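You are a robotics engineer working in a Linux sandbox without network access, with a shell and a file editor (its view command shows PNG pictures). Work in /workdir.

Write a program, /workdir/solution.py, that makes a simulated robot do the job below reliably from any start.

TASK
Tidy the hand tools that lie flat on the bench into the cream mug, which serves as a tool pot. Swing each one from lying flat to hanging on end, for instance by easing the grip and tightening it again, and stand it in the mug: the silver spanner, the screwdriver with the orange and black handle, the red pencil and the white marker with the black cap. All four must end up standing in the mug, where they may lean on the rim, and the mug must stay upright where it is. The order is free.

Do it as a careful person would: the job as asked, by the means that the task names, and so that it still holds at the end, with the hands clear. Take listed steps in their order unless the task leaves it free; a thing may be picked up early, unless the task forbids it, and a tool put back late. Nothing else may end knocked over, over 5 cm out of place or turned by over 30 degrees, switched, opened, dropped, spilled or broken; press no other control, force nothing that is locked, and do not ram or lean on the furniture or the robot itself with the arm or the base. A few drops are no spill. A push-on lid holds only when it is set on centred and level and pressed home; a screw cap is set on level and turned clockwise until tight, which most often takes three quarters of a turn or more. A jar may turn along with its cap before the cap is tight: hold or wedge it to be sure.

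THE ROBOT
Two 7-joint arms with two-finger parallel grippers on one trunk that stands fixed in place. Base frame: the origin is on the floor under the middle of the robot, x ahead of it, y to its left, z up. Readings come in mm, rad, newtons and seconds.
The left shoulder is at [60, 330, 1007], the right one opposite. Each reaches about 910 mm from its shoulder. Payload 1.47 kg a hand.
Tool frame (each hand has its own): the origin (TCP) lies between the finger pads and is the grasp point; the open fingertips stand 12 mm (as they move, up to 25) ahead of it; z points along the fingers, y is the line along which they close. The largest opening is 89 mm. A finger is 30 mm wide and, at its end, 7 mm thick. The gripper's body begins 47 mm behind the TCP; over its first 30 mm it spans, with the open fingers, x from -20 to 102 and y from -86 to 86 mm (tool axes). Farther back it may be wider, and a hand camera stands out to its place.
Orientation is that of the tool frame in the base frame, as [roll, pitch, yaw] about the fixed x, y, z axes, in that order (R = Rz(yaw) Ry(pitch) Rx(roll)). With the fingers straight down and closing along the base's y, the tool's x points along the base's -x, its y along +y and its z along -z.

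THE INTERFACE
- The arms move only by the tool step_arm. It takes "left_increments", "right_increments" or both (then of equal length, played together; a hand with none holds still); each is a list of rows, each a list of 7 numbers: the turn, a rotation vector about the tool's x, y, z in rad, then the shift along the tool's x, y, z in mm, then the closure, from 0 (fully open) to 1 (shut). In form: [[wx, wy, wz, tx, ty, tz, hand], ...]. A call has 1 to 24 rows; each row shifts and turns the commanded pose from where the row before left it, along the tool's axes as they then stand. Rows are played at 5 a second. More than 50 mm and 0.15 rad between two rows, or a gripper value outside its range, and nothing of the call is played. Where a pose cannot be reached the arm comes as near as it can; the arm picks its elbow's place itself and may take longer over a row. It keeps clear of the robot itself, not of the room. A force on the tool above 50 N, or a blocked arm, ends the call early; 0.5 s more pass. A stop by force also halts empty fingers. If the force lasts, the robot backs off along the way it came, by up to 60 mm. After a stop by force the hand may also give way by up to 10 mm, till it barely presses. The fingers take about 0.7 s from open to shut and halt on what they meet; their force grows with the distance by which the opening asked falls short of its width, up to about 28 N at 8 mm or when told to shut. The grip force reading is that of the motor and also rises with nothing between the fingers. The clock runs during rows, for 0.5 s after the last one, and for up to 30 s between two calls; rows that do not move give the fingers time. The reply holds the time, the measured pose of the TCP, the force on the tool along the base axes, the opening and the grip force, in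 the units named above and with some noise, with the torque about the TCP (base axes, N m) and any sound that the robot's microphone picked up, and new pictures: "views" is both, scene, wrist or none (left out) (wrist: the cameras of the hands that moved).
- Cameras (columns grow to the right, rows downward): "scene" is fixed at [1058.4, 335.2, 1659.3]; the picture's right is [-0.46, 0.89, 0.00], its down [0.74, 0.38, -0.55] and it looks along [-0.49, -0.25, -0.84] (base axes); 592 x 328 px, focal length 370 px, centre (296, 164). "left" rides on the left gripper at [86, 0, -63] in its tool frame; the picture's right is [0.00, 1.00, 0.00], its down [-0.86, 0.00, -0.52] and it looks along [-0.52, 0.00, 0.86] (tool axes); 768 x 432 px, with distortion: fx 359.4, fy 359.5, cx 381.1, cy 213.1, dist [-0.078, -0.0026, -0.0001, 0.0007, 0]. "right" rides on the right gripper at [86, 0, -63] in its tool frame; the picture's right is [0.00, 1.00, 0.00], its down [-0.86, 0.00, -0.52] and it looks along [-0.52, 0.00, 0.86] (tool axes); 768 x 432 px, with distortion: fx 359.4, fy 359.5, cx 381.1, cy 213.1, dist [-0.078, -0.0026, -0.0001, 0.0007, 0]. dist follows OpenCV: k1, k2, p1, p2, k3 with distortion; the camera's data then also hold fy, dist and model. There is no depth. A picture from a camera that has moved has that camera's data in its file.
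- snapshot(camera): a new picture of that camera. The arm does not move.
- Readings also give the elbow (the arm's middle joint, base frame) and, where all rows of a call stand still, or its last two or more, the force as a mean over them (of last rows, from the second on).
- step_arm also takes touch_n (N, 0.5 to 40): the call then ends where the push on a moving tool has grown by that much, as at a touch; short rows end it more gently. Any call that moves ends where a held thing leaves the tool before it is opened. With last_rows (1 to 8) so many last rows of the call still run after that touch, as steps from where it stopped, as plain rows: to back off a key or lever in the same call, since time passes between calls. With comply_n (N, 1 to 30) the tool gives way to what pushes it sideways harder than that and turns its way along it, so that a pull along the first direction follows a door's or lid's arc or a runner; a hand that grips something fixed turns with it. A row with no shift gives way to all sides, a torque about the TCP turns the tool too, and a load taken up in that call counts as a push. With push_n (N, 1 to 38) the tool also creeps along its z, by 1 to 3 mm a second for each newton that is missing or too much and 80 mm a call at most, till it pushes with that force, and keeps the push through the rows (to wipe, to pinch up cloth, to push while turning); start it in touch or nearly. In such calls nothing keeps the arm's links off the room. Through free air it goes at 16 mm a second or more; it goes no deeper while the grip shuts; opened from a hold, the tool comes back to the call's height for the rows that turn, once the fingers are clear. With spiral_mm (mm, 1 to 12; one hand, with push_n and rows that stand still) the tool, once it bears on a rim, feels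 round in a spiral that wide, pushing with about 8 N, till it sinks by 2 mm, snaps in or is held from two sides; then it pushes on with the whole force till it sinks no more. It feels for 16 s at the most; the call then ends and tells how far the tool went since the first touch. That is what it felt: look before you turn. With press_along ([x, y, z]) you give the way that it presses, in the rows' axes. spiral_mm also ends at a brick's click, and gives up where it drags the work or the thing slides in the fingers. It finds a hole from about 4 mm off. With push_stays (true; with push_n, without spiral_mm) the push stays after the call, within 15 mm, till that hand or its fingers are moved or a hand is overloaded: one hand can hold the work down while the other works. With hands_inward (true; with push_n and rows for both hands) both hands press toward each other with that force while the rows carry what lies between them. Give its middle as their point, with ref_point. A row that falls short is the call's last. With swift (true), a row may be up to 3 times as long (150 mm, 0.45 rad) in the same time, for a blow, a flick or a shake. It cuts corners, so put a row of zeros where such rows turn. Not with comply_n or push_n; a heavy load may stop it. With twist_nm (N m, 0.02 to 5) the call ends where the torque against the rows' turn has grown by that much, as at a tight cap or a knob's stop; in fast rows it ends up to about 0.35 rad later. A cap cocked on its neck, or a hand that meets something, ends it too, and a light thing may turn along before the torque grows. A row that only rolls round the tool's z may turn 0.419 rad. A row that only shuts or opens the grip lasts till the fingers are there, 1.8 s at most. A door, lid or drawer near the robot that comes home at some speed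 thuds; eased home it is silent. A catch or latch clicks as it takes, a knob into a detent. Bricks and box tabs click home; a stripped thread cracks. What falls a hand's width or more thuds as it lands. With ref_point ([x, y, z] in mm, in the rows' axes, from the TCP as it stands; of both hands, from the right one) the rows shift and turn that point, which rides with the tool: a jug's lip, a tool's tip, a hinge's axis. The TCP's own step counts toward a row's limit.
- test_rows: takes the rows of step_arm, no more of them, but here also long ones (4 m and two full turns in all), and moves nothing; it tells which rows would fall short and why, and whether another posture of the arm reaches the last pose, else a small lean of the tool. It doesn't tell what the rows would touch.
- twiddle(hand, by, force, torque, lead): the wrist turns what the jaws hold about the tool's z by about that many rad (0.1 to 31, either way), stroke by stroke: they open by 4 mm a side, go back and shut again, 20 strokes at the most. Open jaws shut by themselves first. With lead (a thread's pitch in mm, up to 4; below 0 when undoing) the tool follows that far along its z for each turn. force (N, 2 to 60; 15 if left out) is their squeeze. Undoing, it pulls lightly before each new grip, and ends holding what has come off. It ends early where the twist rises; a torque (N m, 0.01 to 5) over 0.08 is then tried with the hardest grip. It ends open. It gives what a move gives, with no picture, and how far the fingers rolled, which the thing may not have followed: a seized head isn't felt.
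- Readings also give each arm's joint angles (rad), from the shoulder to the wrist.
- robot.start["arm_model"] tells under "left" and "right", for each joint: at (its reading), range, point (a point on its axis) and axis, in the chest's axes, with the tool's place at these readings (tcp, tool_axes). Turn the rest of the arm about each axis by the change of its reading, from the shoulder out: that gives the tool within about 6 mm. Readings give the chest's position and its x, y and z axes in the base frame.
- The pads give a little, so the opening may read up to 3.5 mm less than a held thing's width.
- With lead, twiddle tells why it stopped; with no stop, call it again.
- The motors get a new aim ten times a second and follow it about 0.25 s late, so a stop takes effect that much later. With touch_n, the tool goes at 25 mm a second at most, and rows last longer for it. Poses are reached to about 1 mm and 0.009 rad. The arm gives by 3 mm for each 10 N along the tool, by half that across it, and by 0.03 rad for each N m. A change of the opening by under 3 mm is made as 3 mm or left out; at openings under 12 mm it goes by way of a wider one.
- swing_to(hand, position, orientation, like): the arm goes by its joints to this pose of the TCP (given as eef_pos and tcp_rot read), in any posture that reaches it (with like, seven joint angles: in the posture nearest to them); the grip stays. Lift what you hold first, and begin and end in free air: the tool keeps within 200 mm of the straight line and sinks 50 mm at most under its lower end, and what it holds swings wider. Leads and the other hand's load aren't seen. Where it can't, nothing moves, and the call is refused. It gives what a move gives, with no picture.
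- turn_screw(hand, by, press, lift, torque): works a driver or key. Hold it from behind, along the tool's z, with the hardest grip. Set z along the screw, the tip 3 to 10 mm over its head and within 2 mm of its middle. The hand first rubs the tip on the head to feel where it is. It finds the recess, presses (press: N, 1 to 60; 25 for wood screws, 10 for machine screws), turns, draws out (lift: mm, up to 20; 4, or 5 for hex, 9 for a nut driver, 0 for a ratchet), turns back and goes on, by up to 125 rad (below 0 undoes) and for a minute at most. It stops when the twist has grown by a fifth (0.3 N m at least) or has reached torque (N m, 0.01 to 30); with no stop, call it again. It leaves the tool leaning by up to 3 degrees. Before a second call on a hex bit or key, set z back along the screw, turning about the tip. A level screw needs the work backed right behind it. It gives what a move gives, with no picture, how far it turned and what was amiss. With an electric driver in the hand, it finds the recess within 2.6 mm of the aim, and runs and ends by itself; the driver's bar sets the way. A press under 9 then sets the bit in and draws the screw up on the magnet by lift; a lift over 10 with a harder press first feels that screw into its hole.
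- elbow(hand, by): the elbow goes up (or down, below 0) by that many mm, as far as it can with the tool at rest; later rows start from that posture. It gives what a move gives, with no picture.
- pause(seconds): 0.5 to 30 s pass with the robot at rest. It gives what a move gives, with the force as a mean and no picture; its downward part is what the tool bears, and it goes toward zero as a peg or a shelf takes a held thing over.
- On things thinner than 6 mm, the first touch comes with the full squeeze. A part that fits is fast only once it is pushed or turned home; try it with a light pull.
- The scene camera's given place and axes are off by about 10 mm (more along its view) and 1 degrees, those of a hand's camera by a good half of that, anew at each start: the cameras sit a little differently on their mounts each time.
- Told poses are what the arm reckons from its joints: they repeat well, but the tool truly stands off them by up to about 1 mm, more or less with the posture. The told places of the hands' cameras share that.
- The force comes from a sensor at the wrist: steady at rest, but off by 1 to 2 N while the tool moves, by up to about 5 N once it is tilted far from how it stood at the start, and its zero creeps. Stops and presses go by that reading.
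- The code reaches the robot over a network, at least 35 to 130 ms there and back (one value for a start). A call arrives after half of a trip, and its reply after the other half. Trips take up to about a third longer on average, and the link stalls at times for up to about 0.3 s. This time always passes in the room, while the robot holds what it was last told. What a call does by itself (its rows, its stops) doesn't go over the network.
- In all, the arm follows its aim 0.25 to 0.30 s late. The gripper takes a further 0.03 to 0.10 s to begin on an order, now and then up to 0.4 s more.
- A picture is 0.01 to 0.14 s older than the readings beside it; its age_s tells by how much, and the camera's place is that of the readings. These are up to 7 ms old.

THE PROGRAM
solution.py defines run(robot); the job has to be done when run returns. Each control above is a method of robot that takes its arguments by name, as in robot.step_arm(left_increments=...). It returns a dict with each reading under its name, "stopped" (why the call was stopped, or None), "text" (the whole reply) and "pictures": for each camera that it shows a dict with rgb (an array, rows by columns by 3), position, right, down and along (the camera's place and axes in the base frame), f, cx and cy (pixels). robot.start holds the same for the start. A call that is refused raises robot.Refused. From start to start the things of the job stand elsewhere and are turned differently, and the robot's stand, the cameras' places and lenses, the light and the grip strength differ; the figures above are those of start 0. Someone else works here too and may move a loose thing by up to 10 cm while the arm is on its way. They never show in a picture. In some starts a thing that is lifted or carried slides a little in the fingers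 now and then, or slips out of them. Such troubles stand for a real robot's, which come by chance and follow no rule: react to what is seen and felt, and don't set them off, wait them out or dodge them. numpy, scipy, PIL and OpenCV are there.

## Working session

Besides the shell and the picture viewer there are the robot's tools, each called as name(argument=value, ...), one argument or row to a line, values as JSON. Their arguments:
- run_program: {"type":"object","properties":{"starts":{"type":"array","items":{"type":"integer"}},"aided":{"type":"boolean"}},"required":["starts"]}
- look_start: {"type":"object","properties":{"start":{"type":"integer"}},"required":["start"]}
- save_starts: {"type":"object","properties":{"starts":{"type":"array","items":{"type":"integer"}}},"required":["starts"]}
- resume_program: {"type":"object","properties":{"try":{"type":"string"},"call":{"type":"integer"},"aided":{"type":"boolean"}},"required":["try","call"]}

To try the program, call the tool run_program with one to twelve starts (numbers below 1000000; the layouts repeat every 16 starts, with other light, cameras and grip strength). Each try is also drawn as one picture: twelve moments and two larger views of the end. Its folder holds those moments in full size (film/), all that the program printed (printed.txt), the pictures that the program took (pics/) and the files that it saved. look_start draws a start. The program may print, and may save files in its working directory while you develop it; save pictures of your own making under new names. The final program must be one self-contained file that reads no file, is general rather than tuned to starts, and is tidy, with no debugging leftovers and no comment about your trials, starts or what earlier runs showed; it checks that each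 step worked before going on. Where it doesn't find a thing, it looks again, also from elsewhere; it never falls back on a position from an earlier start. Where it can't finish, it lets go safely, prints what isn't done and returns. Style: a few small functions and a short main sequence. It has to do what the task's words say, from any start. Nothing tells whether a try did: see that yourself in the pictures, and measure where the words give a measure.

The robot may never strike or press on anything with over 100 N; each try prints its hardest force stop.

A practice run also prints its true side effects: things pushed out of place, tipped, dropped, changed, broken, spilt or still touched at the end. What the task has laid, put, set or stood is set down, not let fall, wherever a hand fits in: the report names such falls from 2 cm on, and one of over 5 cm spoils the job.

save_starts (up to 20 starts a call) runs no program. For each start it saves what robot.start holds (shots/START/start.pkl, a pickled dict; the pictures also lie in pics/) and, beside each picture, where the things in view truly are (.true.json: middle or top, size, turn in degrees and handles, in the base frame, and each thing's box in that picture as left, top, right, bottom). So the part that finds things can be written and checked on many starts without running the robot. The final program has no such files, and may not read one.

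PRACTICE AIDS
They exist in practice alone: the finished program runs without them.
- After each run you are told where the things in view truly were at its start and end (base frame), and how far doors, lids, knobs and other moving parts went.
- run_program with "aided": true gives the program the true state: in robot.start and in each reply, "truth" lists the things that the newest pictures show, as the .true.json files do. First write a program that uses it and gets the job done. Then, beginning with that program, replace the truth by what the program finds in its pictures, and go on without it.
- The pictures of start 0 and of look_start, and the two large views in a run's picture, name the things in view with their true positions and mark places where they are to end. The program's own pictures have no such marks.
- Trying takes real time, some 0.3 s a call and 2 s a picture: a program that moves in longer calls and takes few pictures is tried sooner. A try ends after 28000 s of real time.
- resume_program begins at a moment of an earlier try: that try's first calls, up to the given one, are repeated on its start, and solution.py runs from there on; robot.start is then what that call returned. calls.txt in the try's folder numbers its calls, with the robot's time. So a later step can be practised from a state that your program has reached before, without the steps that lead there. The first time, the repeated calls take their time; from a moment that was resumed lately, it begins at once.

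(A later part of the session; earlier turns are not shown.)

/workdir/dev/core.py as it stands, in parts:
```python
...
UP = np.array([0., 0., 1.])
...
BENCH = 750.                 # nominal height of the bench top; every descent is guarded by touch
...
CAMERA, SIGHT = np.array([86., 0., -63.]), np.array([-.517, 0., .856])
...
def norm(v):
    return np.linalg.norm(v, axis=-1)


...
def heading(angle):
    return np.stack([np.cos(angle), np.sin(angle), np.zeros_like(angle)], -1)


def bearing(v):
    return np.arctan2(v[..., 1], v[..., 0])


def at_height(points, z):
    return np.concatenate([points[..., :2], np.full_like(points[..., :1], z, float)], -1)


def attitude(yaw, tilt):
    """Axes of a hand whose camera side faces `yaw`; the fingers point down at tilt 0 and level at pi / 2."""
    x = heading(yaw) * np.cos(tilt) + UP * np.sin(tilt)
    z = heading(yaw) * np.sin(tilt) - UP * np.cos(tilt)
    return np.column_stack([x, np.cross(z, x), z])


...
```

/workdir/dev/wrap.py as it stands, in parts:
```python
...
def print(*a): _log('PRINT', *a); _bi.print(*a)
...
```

```bash
cd /workdir; cat > dev/kin.py <<'E'
import sys; sys.path.insert(0,'dev')
from core import *
import pickle
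np.set_printoptions(suppress=True,linewidth=200,precision=2)
S=pickle.load(open('shots/0/start.pkl','rb'))
class K:
    def __init__(s,h):
        m=S['arm_model'][h]; s.at=np.array(m['at']); s.p=np.array(m['point'])+S['chest position']; s.a=np.array(m['axis']); s.rng=np.array(m['range'])
        s.tcp=np.array(m['tcp'])+S['chest position']; s.R=np.array(m['tool_axes']).T; s.side=1 if h=='left' else -1; s.shoulder=s.p[0]
    def fk(s,q):
        R=np.eye(3); t=np.zeros(3); pts=[]
        for p,a,d in zip(s.p,s.a,q-s.at):
            pts.append(R@p+t); r=Rotation.from_rotvec(a*d).as_matrix(); t=R@(p-r@p)+t; R=R@r
        return R@s.tcp+t,R@s.R,np.array(pts)
    def ik(s,place,axes,like,w=.02):
        def f(q):
            p,R,_=s.fk(q); return np.r_[(p-place)/100,Rotation.from_matrix(R.T@axes).as_rotvec()*3,(q-like)*w]
        q=least_squares(f,np.clip(like,s.rng[:,0]+.01,s.rng[:,1]-.01),bounds=s.rng.T).x
        return q,norm(f(q)[:6]),s.fk(q)[2][3]
MUGS=[(698,24),(500,36),(700,48),(693,-88),(708,93),(645,181),(647,55),(601,46),(608,137),(657,-38)]
def watchpose(k,mug,off=.25):
    mug=np.array([*mug,BENCH]); other=k.shoulder*[1,-1,1]; tw=bearing(mug-other)+.8*k.side
    target=mug+UP*160-heading(tw)*60; yaw=bearing(mug-k.shoulder)+off*k.side; A=attitude(yaw,1.4)
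    return target-A@(SIGHT*320+CAMERA),A
if __name__=='__main__':
    for h in ('left','right'):
        k=K(h); p,R,_=k.fk(np.array(S[h+'_joint angles'])); print(p,S[h+'_eef_pos'])
        print('park',k.ik(at_height(k.shoulder+(340,0,0),1100),attitude(-.3*k.side,.5),np.array([0,-.9,0,2.5,.2,1,-.5])))
        for like in ([.6,-.6,0,2.5,-.9,-.7,1],[.6,-.6,0,2.5,.9,-.7,0],[.6,-.6,0,2.5,-2.2,.7,2.2]):
            print(like)
            for m in MUGS:
                P,A=watchpose(k,m); print('  ',m,P.round(),*k.ik(P,A,np.array(like)))
E
python3 dev/kin.py; grep -h -B1 'find_mug \[[0-9]*\] ' runs/008_start*/log.txt | grep 'step_ ' | grep -v 'w [0-9]\.\|w 1[0-9]\.' | awk '{$1="";$2="";print}' | sed 's/ F .*//' | sort | uniq | awk 'NR%2==0' | head -40
```

```text
[ 405.31  224.9  1093.31] [405.4, 224.3, 1093.4]
park (array([-0.06, -0.86, -0.03,  2.52,  0.19,  1.02, -0.45]), np.float64(1.015186593359157e-05), array([-126.9 ,  319.93, 1238.26]))
[0.6, -0.6, 0, 2.5, -0.9, -0.7, 1]
   (698, 24) [ 492.    4. 1024.] [-0.87 -1.28  1.41  2.61 -0.33 -0.53  1.52] 0.0006338385551149288 [ -79.1    83.91 1099.73]
   (500, 36) [ 312.   41. 1024.] [ 0.06 -1.39  1.07  3.07 -0.61 -0.22  1.64] 0.0006679167886770357 [-225.41  299.87 1085.45]
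   (700, 48) [ 494.   22. 1024.] [-0.87 -1.28  1.4   2.64 -0.33 -0.52  1.52] 0.0006484809481600681 [ -79.09   83.97 1099.88]
   (693, -88) [ 486.  -79. 1024.] [-0.91 -1.27  1.47  2.43 -0.34 -0.53  1.55] 0.0005538197250443365 [ -69.03   77.77 1097.75]
   (708, 93) [ 503.   54. 1024.] [-0.9  -1.28  1.39  2.67 -0.33 -0.52  1.51] 0.0006696404705979939 [ -73.37   80.86 1100.  ]
   (645, 181) [ 447.  121. 1024.] [-0.62 -1.33  1.24  2.92 -0.41 -0.4   1.54] 0.0007547002392268032 [-138.91  126.45 1093.64]
   (647, 55) [ 445.   32. 1024.] [-0.66 -1.3   1.33  2.79 -0.35 -0.49  1.52] 0.0006987056531777446 [-128.32  118.58 1098.33]
   (601, 46) [ 402.   32. 1024.] [-0.47 -1.32  1.27  2.88 -0.39 -0.45  1.53] 0.0007180249177767331 [-167.08  159.13 1095.01]
   (608, 137) [ 411.   94. 1024.] [-0.43 -1.35  1.2   2.97 -0.46 -0.36  1.57] 0.0007408254452067965 [-174.49  167.19 1090.75]
   (657, -38) [ 453.  -37. 1024.] [-0.76 -1.28  1.41  2.62 -0.33 -0.53  1.52] 0.0006253378496514449 [-106.49  101.47 1099.5 ]
[0.6, -0.6, 0, 2.5, 0.9, -0.7, 0]
   (698, 24) [ 492.    4. 1024.] [ 0.94  0.29  0.11  2.41  0.95 -1.15 -0.38] 0.0002728168218626228 [ 134.7   218.56 1272.59]
   (500, 36) [ 312.   41. 1024.] [ 1.07 -0.    0.48  2.85  1.28 -1.3  -0.28] 0.0003219468917519516 [  60.48  278.52 1300.05]
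   (700, 48) [ 494.   22. 1024.] [ 0.92  0.27  0.11  2.44  0.96 -1.16 -0.38] 0.0002672457175982604 [ 134.09  223.46 1274.77]
   (693, -88) [ 486.  -79. 1024.] [ 1.02  0.39  0.1   2.23  0.92 -1.08 -0.43] 0.0003148078985706921 [ 139.26  190.58 1257.63]
   (708, 93) [ 503.   54. 1024.] [ 0.88  0.25  0.1   2.47  0.98 -1.17 -0.36] 0.0002586846829205784 [ 134.88  230.75 1277.34]
   (645, 181) [ 447.  121. 1024.] [ 0.87  0.1   0.19  2.71  1.13 -1.26 -0.31] 0.0002541962880765425 [ 105.35  261.57 1293.01]
   (647, 55) [ 445.   32. 1024.] [ 0.94  0.19  0.19  2.58  1.03 -1.22 -0.35] 0.0002663023829585012 [ 113.8   238.99 1285.14]
   (601, 46) [ 402.   32. 1024.] [ 0.98  0.13  0.27  2.67  1.09 -1.26 -0.33] 0.0002774711269756611 [  97.32  249.55 1291.02]
   (608, 137) [ 411.   94. 1024.] [ 0.92  0.07  0.27  2.75  1.17 -1.28 -0.31] 0.00027037578822047966 [  92.08  264.61 1295.5 ]
   (657, -38) [ 453.  -37. 1024.] [ 1.    0.29  0.16  2.42  0.95 -1.16 -0.39] 0.0002826798377171849 [ 124.58  214.09 1273.33]
[0.6, -0.6, 0, 2.5, -2.2, 0.7, 2.2]
   (698, 24) [ 492.    4. 1024.] [ 0.72 -0.13  0.11  2.45 -2.19  0.79  2.5 ] 0.00013491216671300153 [  66.64  316.38 1304.17]
   (500, 36) [ 312.   41. 1024.] [ 0.91 -0.76  0.3   2.94 -1.81  0.74  2.33] 0.00020954610576604237 [ -53.64  450.22 1254.36]
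   (700, 48) [ 494.   22. 1024.] [ 0.71 -0.16  0.1   2.48 -2.18  0.8   2.5 ] 0.000132278516913391 [  61.37  321.91 1304.44]
   (693, -88) [ 486.  -79. 1024.] [ 0.76  0.02  0.16  2.29 -2.23  0.77  2.5 ] 0.0001497573335398713 [  96.35  283.83 1298.7 ]
   (708, 93) [ 503.   54. 1024.] [ 0.69 -0.19  0.08  2.51 -2.16  0.81  2.49] 0.00012843798079682398 [  55.08  329.01 1304.51]
   (645, 181) [ 447.  121. 1024.] [ 0.68 -0.48  0.11  2.77 -2.01  0.85  2.41] 0.00011174298205430508 [ -11.79  380.58 1291.3 ]
   (647, 55) [ 445.   32. 1024.] [ 0.74 -0.31  0.15  2.63 -2.11  0.81  2.48] 0.00012187897493353289 [  25.76  351.24 1301.81]
   (601, 46) [ 402.   32. 1024.] [ 0.78 -0.43  0.2   2.73 -2.04  0.8   2.46] 0.0001189048777296419 [  -0.68  375.88 1294.67]
   (608, 137) [ 411.   94. 1024.] [ 0.73 -0.55  0.17  2.82 -1.95  0.83  2.39] 0.00012323447601630995 [ -27.37  396.68 1283.52]
   (657, -38) [ 453.  -37. 1024.] [ 0.77 -0.14  0.17  2.46 -2.19  0.79  2.51] 0.00013606761308714046 [  61.3   316.65 1304.25]
[ 388.15  -57.41 1077.9 ] [387.7, -57.6, 1077.5]
park (array([-0.06, -0.86, -0.03,  2.52,  0.19,  1.02, -0.45]), np.float64(1.0183346663982399e-05), array([-126.9 , -319.78, 1238.21]))
[0.6, -0.6, 0, 2.5, -0.9, -0.7, 1]
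   (698, 24) [ 491.   32. 1024.] [-0.89 -1.27  1.44  2.53 -0.33 -0.53  1.53] 0.0005988454287317869 [ -74.23  -80.89 1099.26]
   (500, 36) [ 314.   12. 1024.] [-0.12 -1.35  1.2   2.97 -0.46 -0.4   1.56] 0.0007018954141595115 [-213.22 -247.17 1090.76]
   (700, 48) [ 493.   50. 1024.] [-0.91 -1.27  1.45  2.49 -0.34 -0.53  1.54] 0.0005787330352297036 [ -69.44  -78.17 1098.71]
   (693, -88) [ 489.  -51. 1024.] [-0.84 -1.28  1.37  2.71 -0.33 -0.51  1.51] 0.0006810870228036763 [ -87.83  -88.98 1099.9 ]
   (708, 93) [ 500.   85. 1024.] [-0.96 -1.27  1.48  2.38 -0.35 -0.52  1.56] 0.0005373860075891629 [ -56.07  -71.21 1097.25]
   (645, 181) [ 442.  145. 1024.] [-0.84 -1.27  1.48  2.37 -0.35 -0.52  1.57] 0.0005162426746266246 [ -86.75  -87.12 1096.72]
   (647, 55) [ 444.   49. 1024.] [-0.73 -1.28  1.41  2.62 -0.33 -0.53  1.52] 0.0006205744851311963 [-111.75 -105.28 1099.58]
   (601, 46) [ 402.   36. 1024.] [-0.56 -1.29  1.35  2.74 -0.34 -0.51  1.52] 0.0006634152960526352 [-148.91 -139.04 1098.91]
   (608, 137) [ 408.  106. 1024.] [-0.68 -1.28  1.43  2.55 -0.34 -0.53  1.53] 0.0005822345015902316 [-123.6  -114.57 1098.92]
   (657, -38) [ 454.  -19. 1024.] [-0.71 -1.29  1.36  2.74 -0.34 -0.51  1.51] 0.0006805221718968393 [-117.39 -109.6  1099.31]
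[0.6, -0.6, 0, 2.5, 0.9, -0.7, 0]
   (698, 24) [ 491.   32. 1024.] [ 0.97  0.33  0.11  2.34  0.93 -1.12 -0.4 ] 0.0002877001019946878 [ 137.42 -206.79 1266.59]
   (500, 36) [ 314.   12. 1024.] [ 1.1   0.07  0.42  2.76  1.14 -1.28 -0.31] 0.00031575064174395404 [  72.46 -258.74 1295.62]
   (700, 48) [ 493.   50. 1024.] [ 0.99  0.36  0.1   2.29  0.92 -1.1  -0.42] 0.00029819409946364305 [ 139.42 -199.91 1262.61]
   (693, -88) [ 489.  -51. 1024.] [ 0.89  0.23  0.12  2.5   0.99 -1.18 -0.36] 0.0002586362381851457 [ 129.21 -233.64 1279.91]
   (708, 93) [ 500.   85. 1024.] [ 1.02  0.42  0.08  2.18  0.91 -1.06 -0.45] 0.000327520569678083 [ 144.15 -185.06 1252.94]
   (645, 181) [ 442.  145. 1024.] [ 1.11  0.43  0.13  2.16  0.9  -1.06 -0.46] 0.0003471618683209684 [ 129.37 -174.15 1250.87]
   (647, 55) [ 444.   49. 1024.] [ 1.02  0.29  0.17  2.41  0.95 -1.16 -0.39] 0.0002859824331465129 [ 122.53 -212.18 1273.02]
   (601, 46) [ 402.   36. 1024.] [ 1.03  0.22  0.24  2.54  1.   -1.21 -0.36] 0.00028454737449640726 [ 106.83 -226.93 1282.2 ]
   (608, 137) [ 408.  106. 1024.] [ 1.09  0.33  0.19  2.35  0.93 -1.14 -0.42] 0.0003064722870835473 [ 116.87 -198.05 1267.61]
   (657, -38) [ 454.  -19. 1024.] [ 0.95  0.22  0.17  2.53  1.   -1.2  -0.36] 0.00026750268771767917 [ 118.76 -232.63 1281.99]
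[0.6, -0.6, 0, 2.5, -2.2, 0.7, 2.2]
   (698, 24) [ 491.   32. 1024.] [ 0.74 -0.06  0.13  2.38 -2.21  0.78  2.51] 0.00014088086709141047 [  80.05 -302.37 1302.57]
   (500, 36) [ 314.   12. 1024.] [ 0.9  -0.56  0.31  2.81 -1.98  0.73  2.44] 0.00013251206560155587 [ -23.16 -410.02 1281.17]
   (700, 48) [ 493.   50. 1024.] [ 0.74 -0.02  0.14  2.34 -2.22  0.77  2.51] 0.00014466686761662373 [  88.14 -294.04 1301.02]
   (693, -88) [ 489.  -51. 1024.] [ 0.7  -0.22  0.09  2.55 -2.15  0.81  2.49] 0.00012553037527881104 [  46.25 -335.33 1304.15]
   (708, 93) [ 500.   85. 1024.] [ 0.75  0.06  0.16  2.24 -2.24  0.76  2.5 ] 0.00015399841054653416 [ 105.66 -276.2  1296.07]
   (645, 181) [ 442.  145. 1024.] [ 0.82  0.08  0.22  2.22 -2.24  0.76  2.49] 0.0001573203018175472 [ 101.87 -268.03 1295.  ]
   (647, 55) [ 444.   49. 1024.] [ 0.78 -0.14  0.18  2.46 -2.19  0.79  2.51] 0.00013660741586385663 [  61.19 -315.49 1304.17]
   (601, 46) [ 402.   36. 1024.] [ 0.81 -0.27  0.22  2.58 -2.14  0.79  2.5 ] 0.0001292234766969974 [  33.14 -342.08 1303.04]
   (608, 137) [ 408.  106. 1024.] [ 0.83 -0.08  0.23  2.4  -2.21  0.78  2.51] 0.00014326424795871786 [  69.67 -301.19 1302.97]
   (657, -38) [ 454.  -19. 1024.] [ 0.74 -0.26  0.14  2.58 -2.13  0.81  2.49] 0.000125404048551186 [  37.21 -340.9  1303.43]
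  step_ l [ 402 33 1025] w 88.8 q [-0.6 -0.5 1.8 2.7 1.1 -0.8 -0. ] elb 1260
  step_ l [ 411 94 1024] w 89.0 q [ 0.9 -0.5 0. 2.8 -2. 0.9 2.4] elb 1285
  step_ l [ 445 33 1024] w 88.8 q [-0.6 -1. 1.6 2.8 0.5 -0.5 0.7] elb 1168
  step_ l [ 448 122 1024] w 88.7 q [ 0.7 -0.5 0.1 2.8 -2. 0.8 2.4] elb 1292
  step_ l [ 455 -37 1023] w 88.8 q [-0.8 -0.9 1.7 2.6 0.6 -0.6 0.5] elb 1191
  step_ l [ 457 41 1024] w 88.7 q [-0.7 -1. 1.6 2.8 0.5 -0.5 0.7] elb 1174
  step_ l [ 467 4 1024] w 88.8 q [-0.8 -0.8 1.7 2.6 0.7 -0.6 0.4] elb 1200
  step_ l [ 487 -79 1024] w 88.9 q [-0.9 -0.9 1.8 2.4 0.4 -0.5 0.7] elb 1173
  step_ l [ 494 5 1025] w 88.7 q [-0.9 -0.9 1.7 2.6 0.4 -0.5 0.7] elb 1175
  step_ l [ 497 20 1024] w 88.8 q [-0.9 -0.7 1.8 2.6 0.8 -0.7 0.3] elb 1216
  step_ l [ 505 53 1024] w 88.8 q [-0.9 -0.8 1.7 2.6 0.7 -0.6 0.5] elb 1194
  step_ r [ 313 13 1024] w 88.4 q [ 1. -0.5 0.2 2.8 -2. 0.8 2.4] elb 1284
  step_ r [ 403 37 1025] w 88.8 q [-1.9 0.3 3. 2.6 -2.1 0.9 2.4] elb 1303
  step_ r [ 408 107 1025] w 89.0 q [ 0.4 0.5 1. 2.3 0.9 -1.4 -0.7] elb 1244
  step_ r [ 442 145 1023] w 88.7 q [ 0.5 0.7 0.9 2.1 0.8 -1.3 -0.8] elb 1220
  step_ r [ 456 62 1023] w 88.7 q [-0.9 -0.6 2. 2.5 0.8 -0.7 0.1] elb 1230
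  step_ r [ 466 26 1024] w 88.8 q [ 0.2 0.5 1. 2.4 0.9 -1.4 -0.6] elb 1249
  step_ r [ 490 -52 1023] w 88.9 q [ 2.3 1.3 -1.6 2.3 2.7 0.1 -1.3] elb 1084
  step_ r [ 493 32 1024] w 88.7 q [-1. -0.8 1.9 2.5 0.7 -0.6 0.3] elb 1209
  step_ r [ 499 87 1024] w 88.8 q [-1.1 -0.7 2.1 2.3 0.8 -0.7 0.2] elb 1214
  step_ r [ 500 86 1024] w 88.8 q [-1.1 -0.7 2. 2.3 0.8 -0.7 0.2] elb 1212
```

```bash
cd /workdir; ls; ls dev runs; wc -l dev/core.py; sed -n 1,440p dev/core.py
```

```text
dev
pics
runs
shots
solution.py
start0
tmp
dev:
base.py
calib.py
cam.py
core.py
core_v1.py
e1.py
e2.py
e3.py
e4.py
e5.py
kin.py
outl.py
pr.sh
rec.py
sheet.py
stats.py
t1.py
t2.py
t3.py
v1.py
v2.py
v3.py
v4.py
v5.py
v6.py
vis.py
wrap.py

runs:
002_start0
003_start0
004_start0
005_start1
005_start12
005_start2
005_start3
005_start5
005_start7
006_start12
006_start14
006_start3
006_start8
007_start0
007_start1
007_start4
007_start6
008_start10
008_start11
008_start12
008_start13
008_start14
008_start15
008_start2
008_start3
008_start5
008_start7
008_start8
008_start9
843 dev/core.py
"""Stands the marker, the screwdriver, the pencil and the spanner in the mug.

Each tool is pinched near one end, swung from lying flat to hanging by pitching the wrist, and lowered into
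a free part of the mug until its foot touches the bottom. The idle hand's camera watches the hanging tool
and the mug. Lengths are in mm and angles in rad, in the base frame.
"""
from dataclasses import dataclass, field
from itertools import combinations, product

import cv2
import numpy as np
from scipy.optimize import least_squares
from scipy.spatial.transform import Rotation

UP = np.array([0., 0., 1.])
RANDOM = np.random.default_rng(0)

BENCH = 750.                 # nominal height of the bench top; every descent is guarded by touch
TRAVEL = BENCH + 260         # from here up a hand clears all that stands in the mug
MUG_HEIGHT, MUG_FLOOR, MUG_INSIDE, MUG_OUTSIDE = 95, 7, 35, 39
FINGERTIP = 25               # how far the nearly shut fingers stand ahead of the TCP
CAMERA, SIGHT = np.array([86., 0., -63.]), np.array([-.517, 0., .856])
VANTAGES = (0, 0), (-90, -70), (40, 90)      # how far each further survey is shifted, ahead and outward

# Boxes in (brightness, red over green, green over blue): logarithms, relative to the wood of the bench.
PAINTS = {name: np.float32(box) for name, box in {
    'steel': [(-1.0, -.40, -.70), (.9, -.13, -.17)],
    'mirror': [(-1.3, -.40, -.70), (.9, .08, .15)],
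    'white': [(-.45, -.40, -.70), (.9, -.14, -.22)],
    'cream': [(-.15, -.30, -.45), (.5, -.14, -.15)],
    'black': [(-3., -.35, -.55), (-.7, .03, .03)],
    'orange': [(-.9, .14, -.10), (.1, .42, .30)],
    'red': [(-1.6, .30, -.55), (.2, 1.4, .40)],
    'pink': [(-.8, .05, -.50), (.3, .40, -.15)]}.items()}


class Setback(Exception):
    """A step did not work out."""


# ---------------------------------------------------------------- geometry

def norm(v):
    return np.linalg.norm(v, axis=-1)


def unit(v):
    return v / norm(v)[..., None]


def wrap(angle):
    return (angle + np.pi) % (2 * np.pi) - np.pi


def heading(angle):
    return np.stack([np.cos(angle), np.sin(angle), np.zeros_like(angle)], -1)


def bearing(v):
    return np.arctan2(v[..., 1], v[..., 0])


def at_height(points, z):
    return np.concatenate([points[..., :2], np.full_like(points[..., :1], z, float)], -1)


def attitude(yaw, tilt):
    """Axes of a hand whose camera side faces `yaw`; the fingers point down at tilt 0 and level at pi / 2."""
    x = heading(yaw) * np.cos(tilt) + UP * np.sin(tilt)
    z = heading(yaw) * np.sin(tilt) - UP * np.cos(tilt)
    return np.column_stack([x, np.cross(z, x), z])


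def climb(score, seeds, step, finest):
    """Random search from the best seeds. The steps, and the slack of the probes, shrink as it goes."""
    for shrink in np.geomspace(1, .08, 9):
        slack = finest + step[0] * shrink / 2
        values = np.concatenate([score(seeds[i:i + 2000], slack) for i in range(0, len(seeds), 2000)])
        best = seeds[np.argsort(-values)[:int(20 + 130 * shrink ** 2)]]
        seeds = np.repeat(best, 12, 0) + RANDOM.normal(size=(12 * len(best), len(step))) * step * shrink
        seeds[::12] = best
    return best[0], values.max()


# ---------------------------------------------------------------- pictures

def likeness(colour, box):
    """1 inside a paint's box, fading to 0 around it."""
    inside = np.minimum(colour - box[..., 0, :], box[..., 1, :] - colour) / np.float32([.25, .08, .1])
    return np.clip(1 + inside.min(-1), 0, 1)


def contrast(a, b):
    return np.tanh(norm((a - b) * np.float32([1.5, 3, 3])))


def agreement(probes):
    """Mean of the probes of several views, for each pose. Probes out of sight are nan and count little."""
    values = np.concatenate(probes, 1)
    return np.nansum(values, 1) / (.75 * np.isfinite(values).sum(1) + .25 * values.shape[1])


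class View:
    """A hand camera's picture. `fix` is the shift and turn by which the camera sits off its told place."""

    def __init__(self, picture, fix):
        self.picture = picture
        self.lens = np.array([[picture['f'], 0, picture['cx']], [0, picture['fy'], picture['cy']], [0, 0, 1]])
        self.bend = np.array(picture['dist'], float)
        self.mount(fix)
        rgb = cv2.GaussianBlur(picture['rgb'].astype('float32'), (0, 0), .6)
        warmth = rgb[..., 0] - rgb[..., 2]
        wood = np.median(rgb[warmth >= np.percentile(warmth, 75)], 0)
        r, g, b = cv2.split(np.log((rgb / wood + .06) / 1.06).astype('float32'))
        self.colour = np.dstack([(r + g + b) / 3, r - g, g - b])
        self.colour[280:, :265] = self.colour[280:, 497:] = np.nan      # the hand's own fingers

    def mount(self, fix):
        told = np.column_stack([self.picture[axis] for axis in ('right', 'down', 'along')])
        self.eye = self.picture['position'] + told @ fix[:3]
        self.axes = told @ Rotation.from_rotvec(fix[3:]).as_matrix()

    def project(self, points):
        x, y, z = np.moveaxis((points - self.eye) @ self.axes, -1, 0)
        x, y = x / np.maximum(z, 1), y / np.maximum(z, 1)
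        k1, k2, p1, p2, k3 = self.bend
        r2 = np.minimum(x * x + y * y, 3)
        gain = 1 + r2 * (k1 + r2 * (k2 + r2 * k3)) + 2 * (p1 * y + p2 * x)
        bent = np.stack([x * gain + p2 * r2, y * gain + p1 * r2], -1)
        return (bent * self.lens.diagonal()[:2] + self.lens[:2, 2]).astype('float32')

    def rays(self, pixels):
        flat = cv2.undistortPoints(np.array(pixels, float).reshape(-1, 1, 2), self.lens, self.bend)[:, 0]
        return unit(at_height(flat, 1) @ self.axes.T)

    def at(self, points):
        """The colours seen at a table of points."""
        return cv2.remap(self.colour, self.project(points), None, cv2.INTER_LINEAR, borderValue=(np.nan,) * 3)

    def blank(self, balls):
        """Takes these balls (x, y, z, radius) out of the picture."""
        for pixel, ball in zip(self.project(balls[:, :3]), balls):
            size = (ball[3] + 5) * self.lens[0, 0] / norm(ball[:3] - self.eye)
            cv2.circle(self.colour, (int(pixel[0]), int(pixel[1])), int(size), (np.nan,) * 3, -1)

    def streaks(self, paints, z, count):
        """Random points on long patches of these paints and the patches' headings, taken to lie at height z."""
        paint = np.nan_to_num(np.max([likeness(self.colour, PAINTS[name]) for name in paints], 0))
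        gy, gx = np.gradient(cv2.GaussianBlur(paint, (0, 0), 1.5))
        cos, sin = (cv2.GaussianBlur(m, (0, 0), 7).ravel() for m in (gx * gx - gy * gy, 2 * gx * gy))
        weight = (paint.ravel() * np.hypot(cos, sin)).astype(float) + 1e-12
        picks = RANDOM.choice(paint.size, count, p=weight / weight.sum())
        pixels = np.column_stack([picks % paint.shape[1], picks // paint.shape[1]])
        along = heading(np.arctan2(sin[picks], cos[picks]) / 2 + np.pi / 2)[:, :2]
        rays = self.rays(np.vstack([pixels, pixels + 3 * along]))
        points = self.eye + rays * (z - self.eye[2]) / np.minimum(rays[:, 2:], -.05)
        return points[:count], bearing(points[count:] - points[:count])


def common_points(first, second, patch=12, reach=48):
    """Pixels in two views that show the same spots, matched on maps of the bench top."""
    grid = at_height(np.dstack(np.meshgrid(np.arange(250, 1100), np.arange(-600, 700))), BENCH)
    maps = [view.at(grid)[..., 0] for view in (first, second)]
    shared = cv2.erode(np.isfinite(maps[0] + maps[1]).astype('uint8'), np.ones((2 * patch + 3,) * 2, 'uint8'))
    shared[:reach] = shared[-reach - 1:] = shared[:, :reach] = shared[:, -reach - 1:] = 0
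    one, two = (cv2.GaussianBlur(np.nan_to_num(m), (0, 0), 1) for m in maps)
    corners = cv2.goodFeaturesToTrack(one, 120, .01, 10, mask=shared, blockSize=9)
    pairs = []
    for u, v in [] if corners is None else corners[:, 0].astype(int):
        match = cv2.matchTemplate(two[v - reach:v + reach + 1, u - reach:u + reach + 1],
                                  one[v - patch:v + patch + 1, u - patch:u + patch + 1], cv2.TM_CCOEFF_NORMED)
        _, best, _, (i, j) = cv2.minMaxLoc(match)
        if best > .85 and 0 < min(i, j) and max(i, j) < len(match) - 1:
            fine = [(a - c) / (2 * (a - 2 * b + c) - 1e-9) for a, b, c in (match[j, i - 1:i + 2], match[j - 1:j + 2, i])]
            shift = at_height(np.array([i, j]) + fine + patch - reach, 0)
            pairs.append([first.project(grid[v, u]), second.project(grid[v, u] + shift)])
    return np.array(pairs)


def calibrate(views):
    """The fix of one camera under which its rays to the same spots meet, close above the bench."""
    matches = [(a, b, common_points(a, b)) for a, b in combinations(views, 2)]
    spread = np.array([6, 6, 15, .012, .012, .012])

    def misfit(x):
        for view in views:
            view.mount(x[:6] * spread)
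        errors = [x * .7]
        for a, b, pixels in (match for match in matches if len(match[2])):
            ray, other, base = a.rays(pixels[:, 0]), b.rays(pixels[:, 1]), b.eye - a.eye
            across = np.cross(ray, other)
            height = a.eye[2] + ray[:, 2] * (np.cross(base, other) * across).sum(1) / norm(across) ** 2
            errors += [unit(across) @ base / .5, (height - BENCH - 7 - 14 * x[6]) * norm(across) / 12]
        return np.concatenate(errors)

    x = np.zeros(7)
    for tolerance in (6, 1):
        x = least_squares(misfit, x, loss='cauchy', f_scale=tolerance).x
    misfit(x)
    return x[:6] * spread


# ---------------------------------------------------------------- the things

class Outline:
    """A rod of stretches (end, radius, paint), turned into pairs of probes across its sides and paint borders."""

    def __init__(self, thickness, *parts, borders=()):
        self.thickness, self.parts, self.length = thickness, parts, parts[-1][0]
        self.paints = sorted({part[2] for part in parts} - {None})
        probes = [(place, way, thickness / 2, False, paint) for place, way, paint in borders]
        chain = [(0, 0, 'air'), *parts, (0, 0, 'air')]
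        for (start, _, before), (end, radius, paint), (_, _, after) in zip(chain, chain[1:], chain[2:]):
            if paint:
                count = max(1, round((end - start) / 12))
                probes += [(start + (end - start) * (i + .5) / count, 0, radius, False, paint) for i in range(count)]
                probes += [(place, way, min(radius, thickness / 2), other == 'air', paint)
                           for place, way, other in ((start, -1, before), (end, 1, after)) if other != paint]
        self.place, self.way, self.radius, self.is_end = np.repeat([p[:4] for p in probes], 2, 0).T[..., None]
        self.box = np.repeat([PAINTS[p[4]] for p in probes], 2, 0)
        self.side = np.resize([-1, 1], self.place.shape)

    def radius_at(self, place):
        ends, radii, _ = zip(*self.parts)
        return np.array(radii)[np.searchsorted(ends[:-1], place)]

    def probes(self, eye, start, axis, slack):
        """For each pose (start, axis): the points just inside and just outside the edges, as the eye sees them."""
        axis = axis[:, None]
        side = unit(np.cross(axis, eye - start[:, None]))
        middle = start[:, None] + axis * self.place
        slant = (unit(eye - middle) * axis).sum(-1, keepdims=True)
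        bulge = np.where(self.is_end * self.way * slant > 0, -.6, .8) * self.radius * abs(self.way)
        middle = middle + np.cross(side, axis) * bulge
        along = axis * self.way * slack / np.sqrt(1.02 - slant ** 2)
        inner, outer = (np.where(self.way, .3 * self.radius, np.maximum(self.radius + d, 0)) for d in (-slack, slack))
        return middle - along + side * self.side * inner, middle + along + side * self.side * outer

    def painted(self, view, start, axis, slack):
        """How well each pair of probes finds its paint inside and something else outside."""
        inner, outer = map(view.at, self.probes(view.eye, start, axis, slack))
        inside = likeness(inner, self.box)
        edge = inside * (contrast(inner, outer) + np.maximum(inside - likeness(outer, self.box), 0)) / 2
        return np.minimum(edge[:, ::2], edge[:, 1::2])

    def appeared(self, before, view, start, axis, slack):
        """How well each pair of probes finds a change since `before` inside and none outside."""
        inner, outer = (contrast(before.at(p), view.at(p)) for p in self.probes(view.eye, start, axis, slack))
        edge = np.maximum(inner - outer, 0)
        return np.minimum(edge[:, ::2], edge[:, 1::2])


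@dataclass(frozen=True)
class Grip:
    reach: float             # from the tool's foot to the fingers
    flipped: bool = False    # the outline's far end is the foot
    pivot: float = 0.        # turn of the tool against the hand's x, about the closing line
    depth: float = 0.        # from the TCP to the tool's axis
    cost: float = 0.

    def pose(self, place, axes):
        """Foot and axis of the tool, for this pose of the hand."""
        (x, _, z), cos, sin = axes.T, np.cos(self.pivot), np.sin(self.pivot)
        up = cos * x + sin * z
        return place + self.depth * (cos * z - sin * x) - self.reach * up, up

    def agrees(self, other):
        """Whether both grips put the foot at about the same place, and the tool at about the same slant."""
        (foot, up), (other_foot, other_up) = (grip.pose(0, np.eye(3)) for grip in (self, other))
        return norm(np.cross(other_foot - foot, up)) < 5 and abs((other_foot - foot) @ up) < 7 and up @ other_up > .99


@dataclass(frozen=True, eq=False)
class Tool:
    name: str
    outline: Outline
    grips: tuple
    slot: tuple              # where its foot had best stand, from the mug's middle
    lean: tuple              # how far it is then leant over at the height of the rim
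    upright: Outline = None  # its looks on end, where bare steel mirrors the bench

    def ends(self, foot, up, flipped):
        """Start and axis of the outline, from foot and axis of the tool; also the other way round."""
        return (foot + up * self.outline.length, -up) if flipped else (foot, up)

    def held(self, grip, place, axes):
        """Start and axis of the outline in a hand that has this pose."""
        return self.ends(*grip.pose(place, axes), grip.flipped)

    def balls(self, start, axis):
        places = np.linspace(3, self.outline.length - 3, 24)
        return np.column_stack([start + axis * places[:, None], self.outline.radius_at(places)])


SCREWDRIVER_HANDLE = (18, 14, 'orange'), (60, 16.5, 'black'), (81, 14, 'black'), (107, 12, 'orange')
TOOLS = (
    Tool('marker', Outline(18, (42, 9.3, 'black'), (50, 8.5, 'white'), (58.5, 8.5, 'black'), (136.5, 8.5, 'white')),
         (Grip(123), Grip(123, True, cost=12)), slot=(21, 8), lean=(0, 0)),
    Tool('screwdriver', Outline(31, *SCREWDRIVER_HANDLE, (192, 3, 'steel'), (205.5, 2.8, 'black')),
         (Grip(129, pivot=-.2), Grip(145, pivot=-.2, cost=20)), slot=(-2, -13), lean=(-1, -4),
         upright=Outline(31, *SCREWDRIVER_HANDLE, (192, 3, 'mirror'), (205.5, 2.8, 'black'))),
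    Tool('pencil', Outline(8, (15, 2, None), (153, 3.7, 'red'), (166, 3.7, 'steel'), (175, 3.5, 'pink')),
         (Grip(147), Grip(147, True), Grip(125, cost=15), Grip(125, True, cost=15)), slot=(-22, 6), lean=(-7, -11)),
    Tool('spanner', Outline(8, (4, 12, None), (7, 13, 'steel'), (10, 14, 'steel'), (14, 14.5, 'steel'),
                            (18, 14, 'steel'), (22, 12.5, 'steel'), (45, 7.5, 'steel'), (160, 6, 'steel'),
                            (165, 9.8, 'steel'), (170, 10.2, 'steel'), (176, 7, 'steel'),
                            borders=[(16, -1, 'steel'), (158.5, 1, 'steel'), (172.5, -1, 'steel')]),
         (Grip(126), Grip(112, True, cost=30)), slot=(-4, 20), lean=(-2, 8),
         upright=Outline(8, (8, 5, 'mirror'), (20, 6, 'mirror'), (154, 3.7, 'mirror'), (162, 7, 'steel'),
                         (169, 7.5, 'steel'), (176, 7, 'steel'))))
MUG_HANDLE = Outline(12, (28, 6.5, 'cream'))


def find_lying(tool, views):
    """Start and axis of a tool that lies on the bench, and how well it matches."""
    outline, z = tool.outline, BENCH + tool.outline.thickness / 2

    def pose(x):
        return at_height(x, z) - heading(x[..., 2]) * outline.length / 2, heading(x[..., 2])

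    def score(x, slack):
        return agreement([outline.painted(view, *pose(x), slack) for view in views])

    points, angles = map(np.concatenate, zip(*(v.streaks(outline.paints, z, 6000 // len(views)) for v in views)))
    angles += np.pi * RANDOM.integers(2, size=len(angles))
    middles = points + heading(angles) * RANDOM.uniform(-.4, .4, (len(angles), 1)) * outline.length
    rough, _ = climb(score, np.column_stack([middles[:, :2], angles]), np.array([7, 7, .07]), 1.6)
    either_way = [rough + heading(rough[2]) * shift + UP * turn for shift in range(-40, 41, 2) for turn in (0, np.pi)]
    best, match = climb(score, np.array(either_way), np.array([2.5, 2.5, .02]), 1.6)
    return pose(best), match


def find_mug(views):
    """The middle of the mug's base, by its rim, and how well that matches."""
    z, ring = BENCH + MUG_HEIGHT, heading(np.arange(28) * 2 * np.pi / 28)
    radius = (MUG_INSIDE + MUG_OUTSIDE) / 2

    def score(x, slack):
        probes = []
        for view in views:
            inner, rim, outer = (view.at(at_height(x, z)[:, None] + ring * (radius + d)) for d in (-slack, 0, slack))
            probes.append(likeness(rim, PAINTS['cream']) * (contrast(rim, inner) + contrast(rim, outer)) / 2)
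        return agreement(probes)

    points, angles = map(np.concatenate, zip(*(v.streaks(['cream'], z, 4000 // len(views)) for v in views)))
    middles = points + heading(angles + np.pi / 2) * RANDOM.choice([-radius, radius], (len(angles), 1))
    best, match = climb(score, middles[:, :2], np.array([6, 6]), 3)
    return at_height(best, BENCH), match


def find_handle(views, mug):
    """The direction in which the mug's handle points."""
    ways = heading(np.arange(90) * 2 * np.pi / 90)
    starts = mug + ways * (MUG_OUTSIDE + 4) + UP * 78
    return ways[np.argmax(agreement([MUG_HANDLE.painted(view, starts, ways, 4) for view in views]))]


def find_held(tool, grip, arm, before, view):
    """The grip as it now is, for the tool may have slid or turned in the fingers, and how well it matches."""
    outline = tool.upright or tool.outline

    def score(x, slack):
        reach, pivot, depth = x.T[..., None]
        pose = tool.held(Grip(reach, grip.flipped, pivot, depth), arm.place, arm.axes)
        looks = agreement([outline.appeared(before, view, *pose, slack), outline.painted(view, *pose, slack)])
        return looks - .0015 * np.maximum(grip.reach - x[:, 0], 0)      # things seldom slide upward

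    seeds = RANDOM.uniform([60, -1.7, 0], [outline.length + 15, .7, 30], (16000, 3))
    (reach, pivot, depth), match = climb(score, seeds, np.array([5, .04, 2]), 3)
    return Grip(reach, grip.flipped, pivot, depth), match


def find_standing(tool, flipped, views, mug):
    """Start and axis of a tool that stands in the mug, and how well it matches."""
    outline, rim = tool.upright or tool.outline, BENCH + MUG_HEIGHT

    def pose(x):
        foot = mug + at_height(x[..., :2], MUG_FLOOR)
        return tool.ends(foot, unit(mug + at_height(x[..., 2:], MUG_HEIGHT) - foot), flipped)

    def score(x, slack):
        start, axis = pose(x)
        points, probes = start[:, None] + axis[:, None] * outline.place[::2], []
        for view in views:
            crossing = points + (view.eye - points) * (rim - points[..., 2:]) / (view.eye[2] - points[..., 2:])
            beyond, sunk = norm((crossing - mug)[..., :2]) - MUG_INSIDE, rim - points[..., 2]
            hidden = (beyond > -3) & ((beyond < 6) | (sunk > 0)) | (sunk > 35)
            probes.append(np.where(hidden, np.nan, outline.painted(view, start, axis, slack)))
        return agreement(probes) * (norm(x.reshape(-1, 2, 2)).max(1) < MUG_INSIDE + 5 - outline.thickness / 2)

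    seeds = RANDOM.uniform(-MUG_INSIDE, MUG_INSIDE, (12000, 2, 2))
    best, match = climb(score, seeds[norm(seeds).max(1) < MUG_INSIDE].reshape(-1, 4), np.array([5, 5, 3, 3]), 3.5)
    return pose(best), match


@dataclass
class World:
    """What is known of the bench."""
    mug: np.ndarray = field(default_factory=lambda: np.zeros(3))
    handle: np.ndarray = None
    lying: dict = field(default_factory=dict)       # tool: (start, axis)
    standing: dict = field(default_factory=dict)    # tool: (start, axis), as last known in the mug
    flipped: dict = field(default_factory=dict)     # tool: which way up it was last brought to the mug
    done: set = field(default_factory=set)          # tools that the last look showed in the mug
    missing: set = field(default_factory=set)       # tools that no search has found
    failed: list = field(default_factory=list)      # (tool, hand, grip) of the grasps that came to nothing

    def room(self, balls, tools):
        """The least distance of each set of balls from these tools."""
        room = np.full(balls.shape[:-2], 99.)
        for ball in (ball for tool, pose in tools.items() for ball in tool.balls(*pose)):
            room = np.minimum(room, (norm(balls[..., :3] - ball[:3]) - balls[..., 3]).min(-1) - ball[3])
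        return room

    def room_by_mug(self, balls):
        """The least distance of each set of balls from the mug, its handle and what stands in it."""
        offset = balls[..., :3] - self.mug
        body = np.maximum(norm(offset[..., :2]) - MUG_OUTSIDE, offset[..., 2] - MUG_HEIGHT)
        handle = np.maximum(norm((offset - self.handle * 60)[..., :2]) - 17, offset[..., 2] - MUG_HEIGHT + 8)
        return np.minimum((np.minimum(body, handle) - balls[..., 3]).min(-1), self.room(balls, self.standing))


# ---------------------------------------------------------------- the arms

def hand_balls(place, axes, opening):
    """Balls that fill a hand: fingers, knuckles, body, wrist and camera."""
    gap = opening / 2
    half = np.array([(10, gap + 4, 19, 5), (0, gap + 4, 19, 5), (-10, gap + 4, 19, 5), (7, gap + 7, 3, 9),
                     (-7, gap + 7, 3, 9), (0, gap + 15, -20, 16), (0, 45, -45, 21), (0, 25, -78, 34), (0, 18, -130, 42),
                     (0, 0, -200, 55), (92, 8, -80, 24), (55, 0, -90, 22), (-40, 10, -100, 22)])
    balls = np.vstack([half, half * (1, -1, 1, 1)])
    return np.column_stack([place + balls[:, :3] @ axes.T, balls[:, 3]])


def shifted(balls, shifts):
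    return balls + np.pad(shifts, [(0, 0)] * (shifts.ndim - 1) + [(0, 1)])[..., None, :]


class Arm:
    def __init__(self, robot, name):
```

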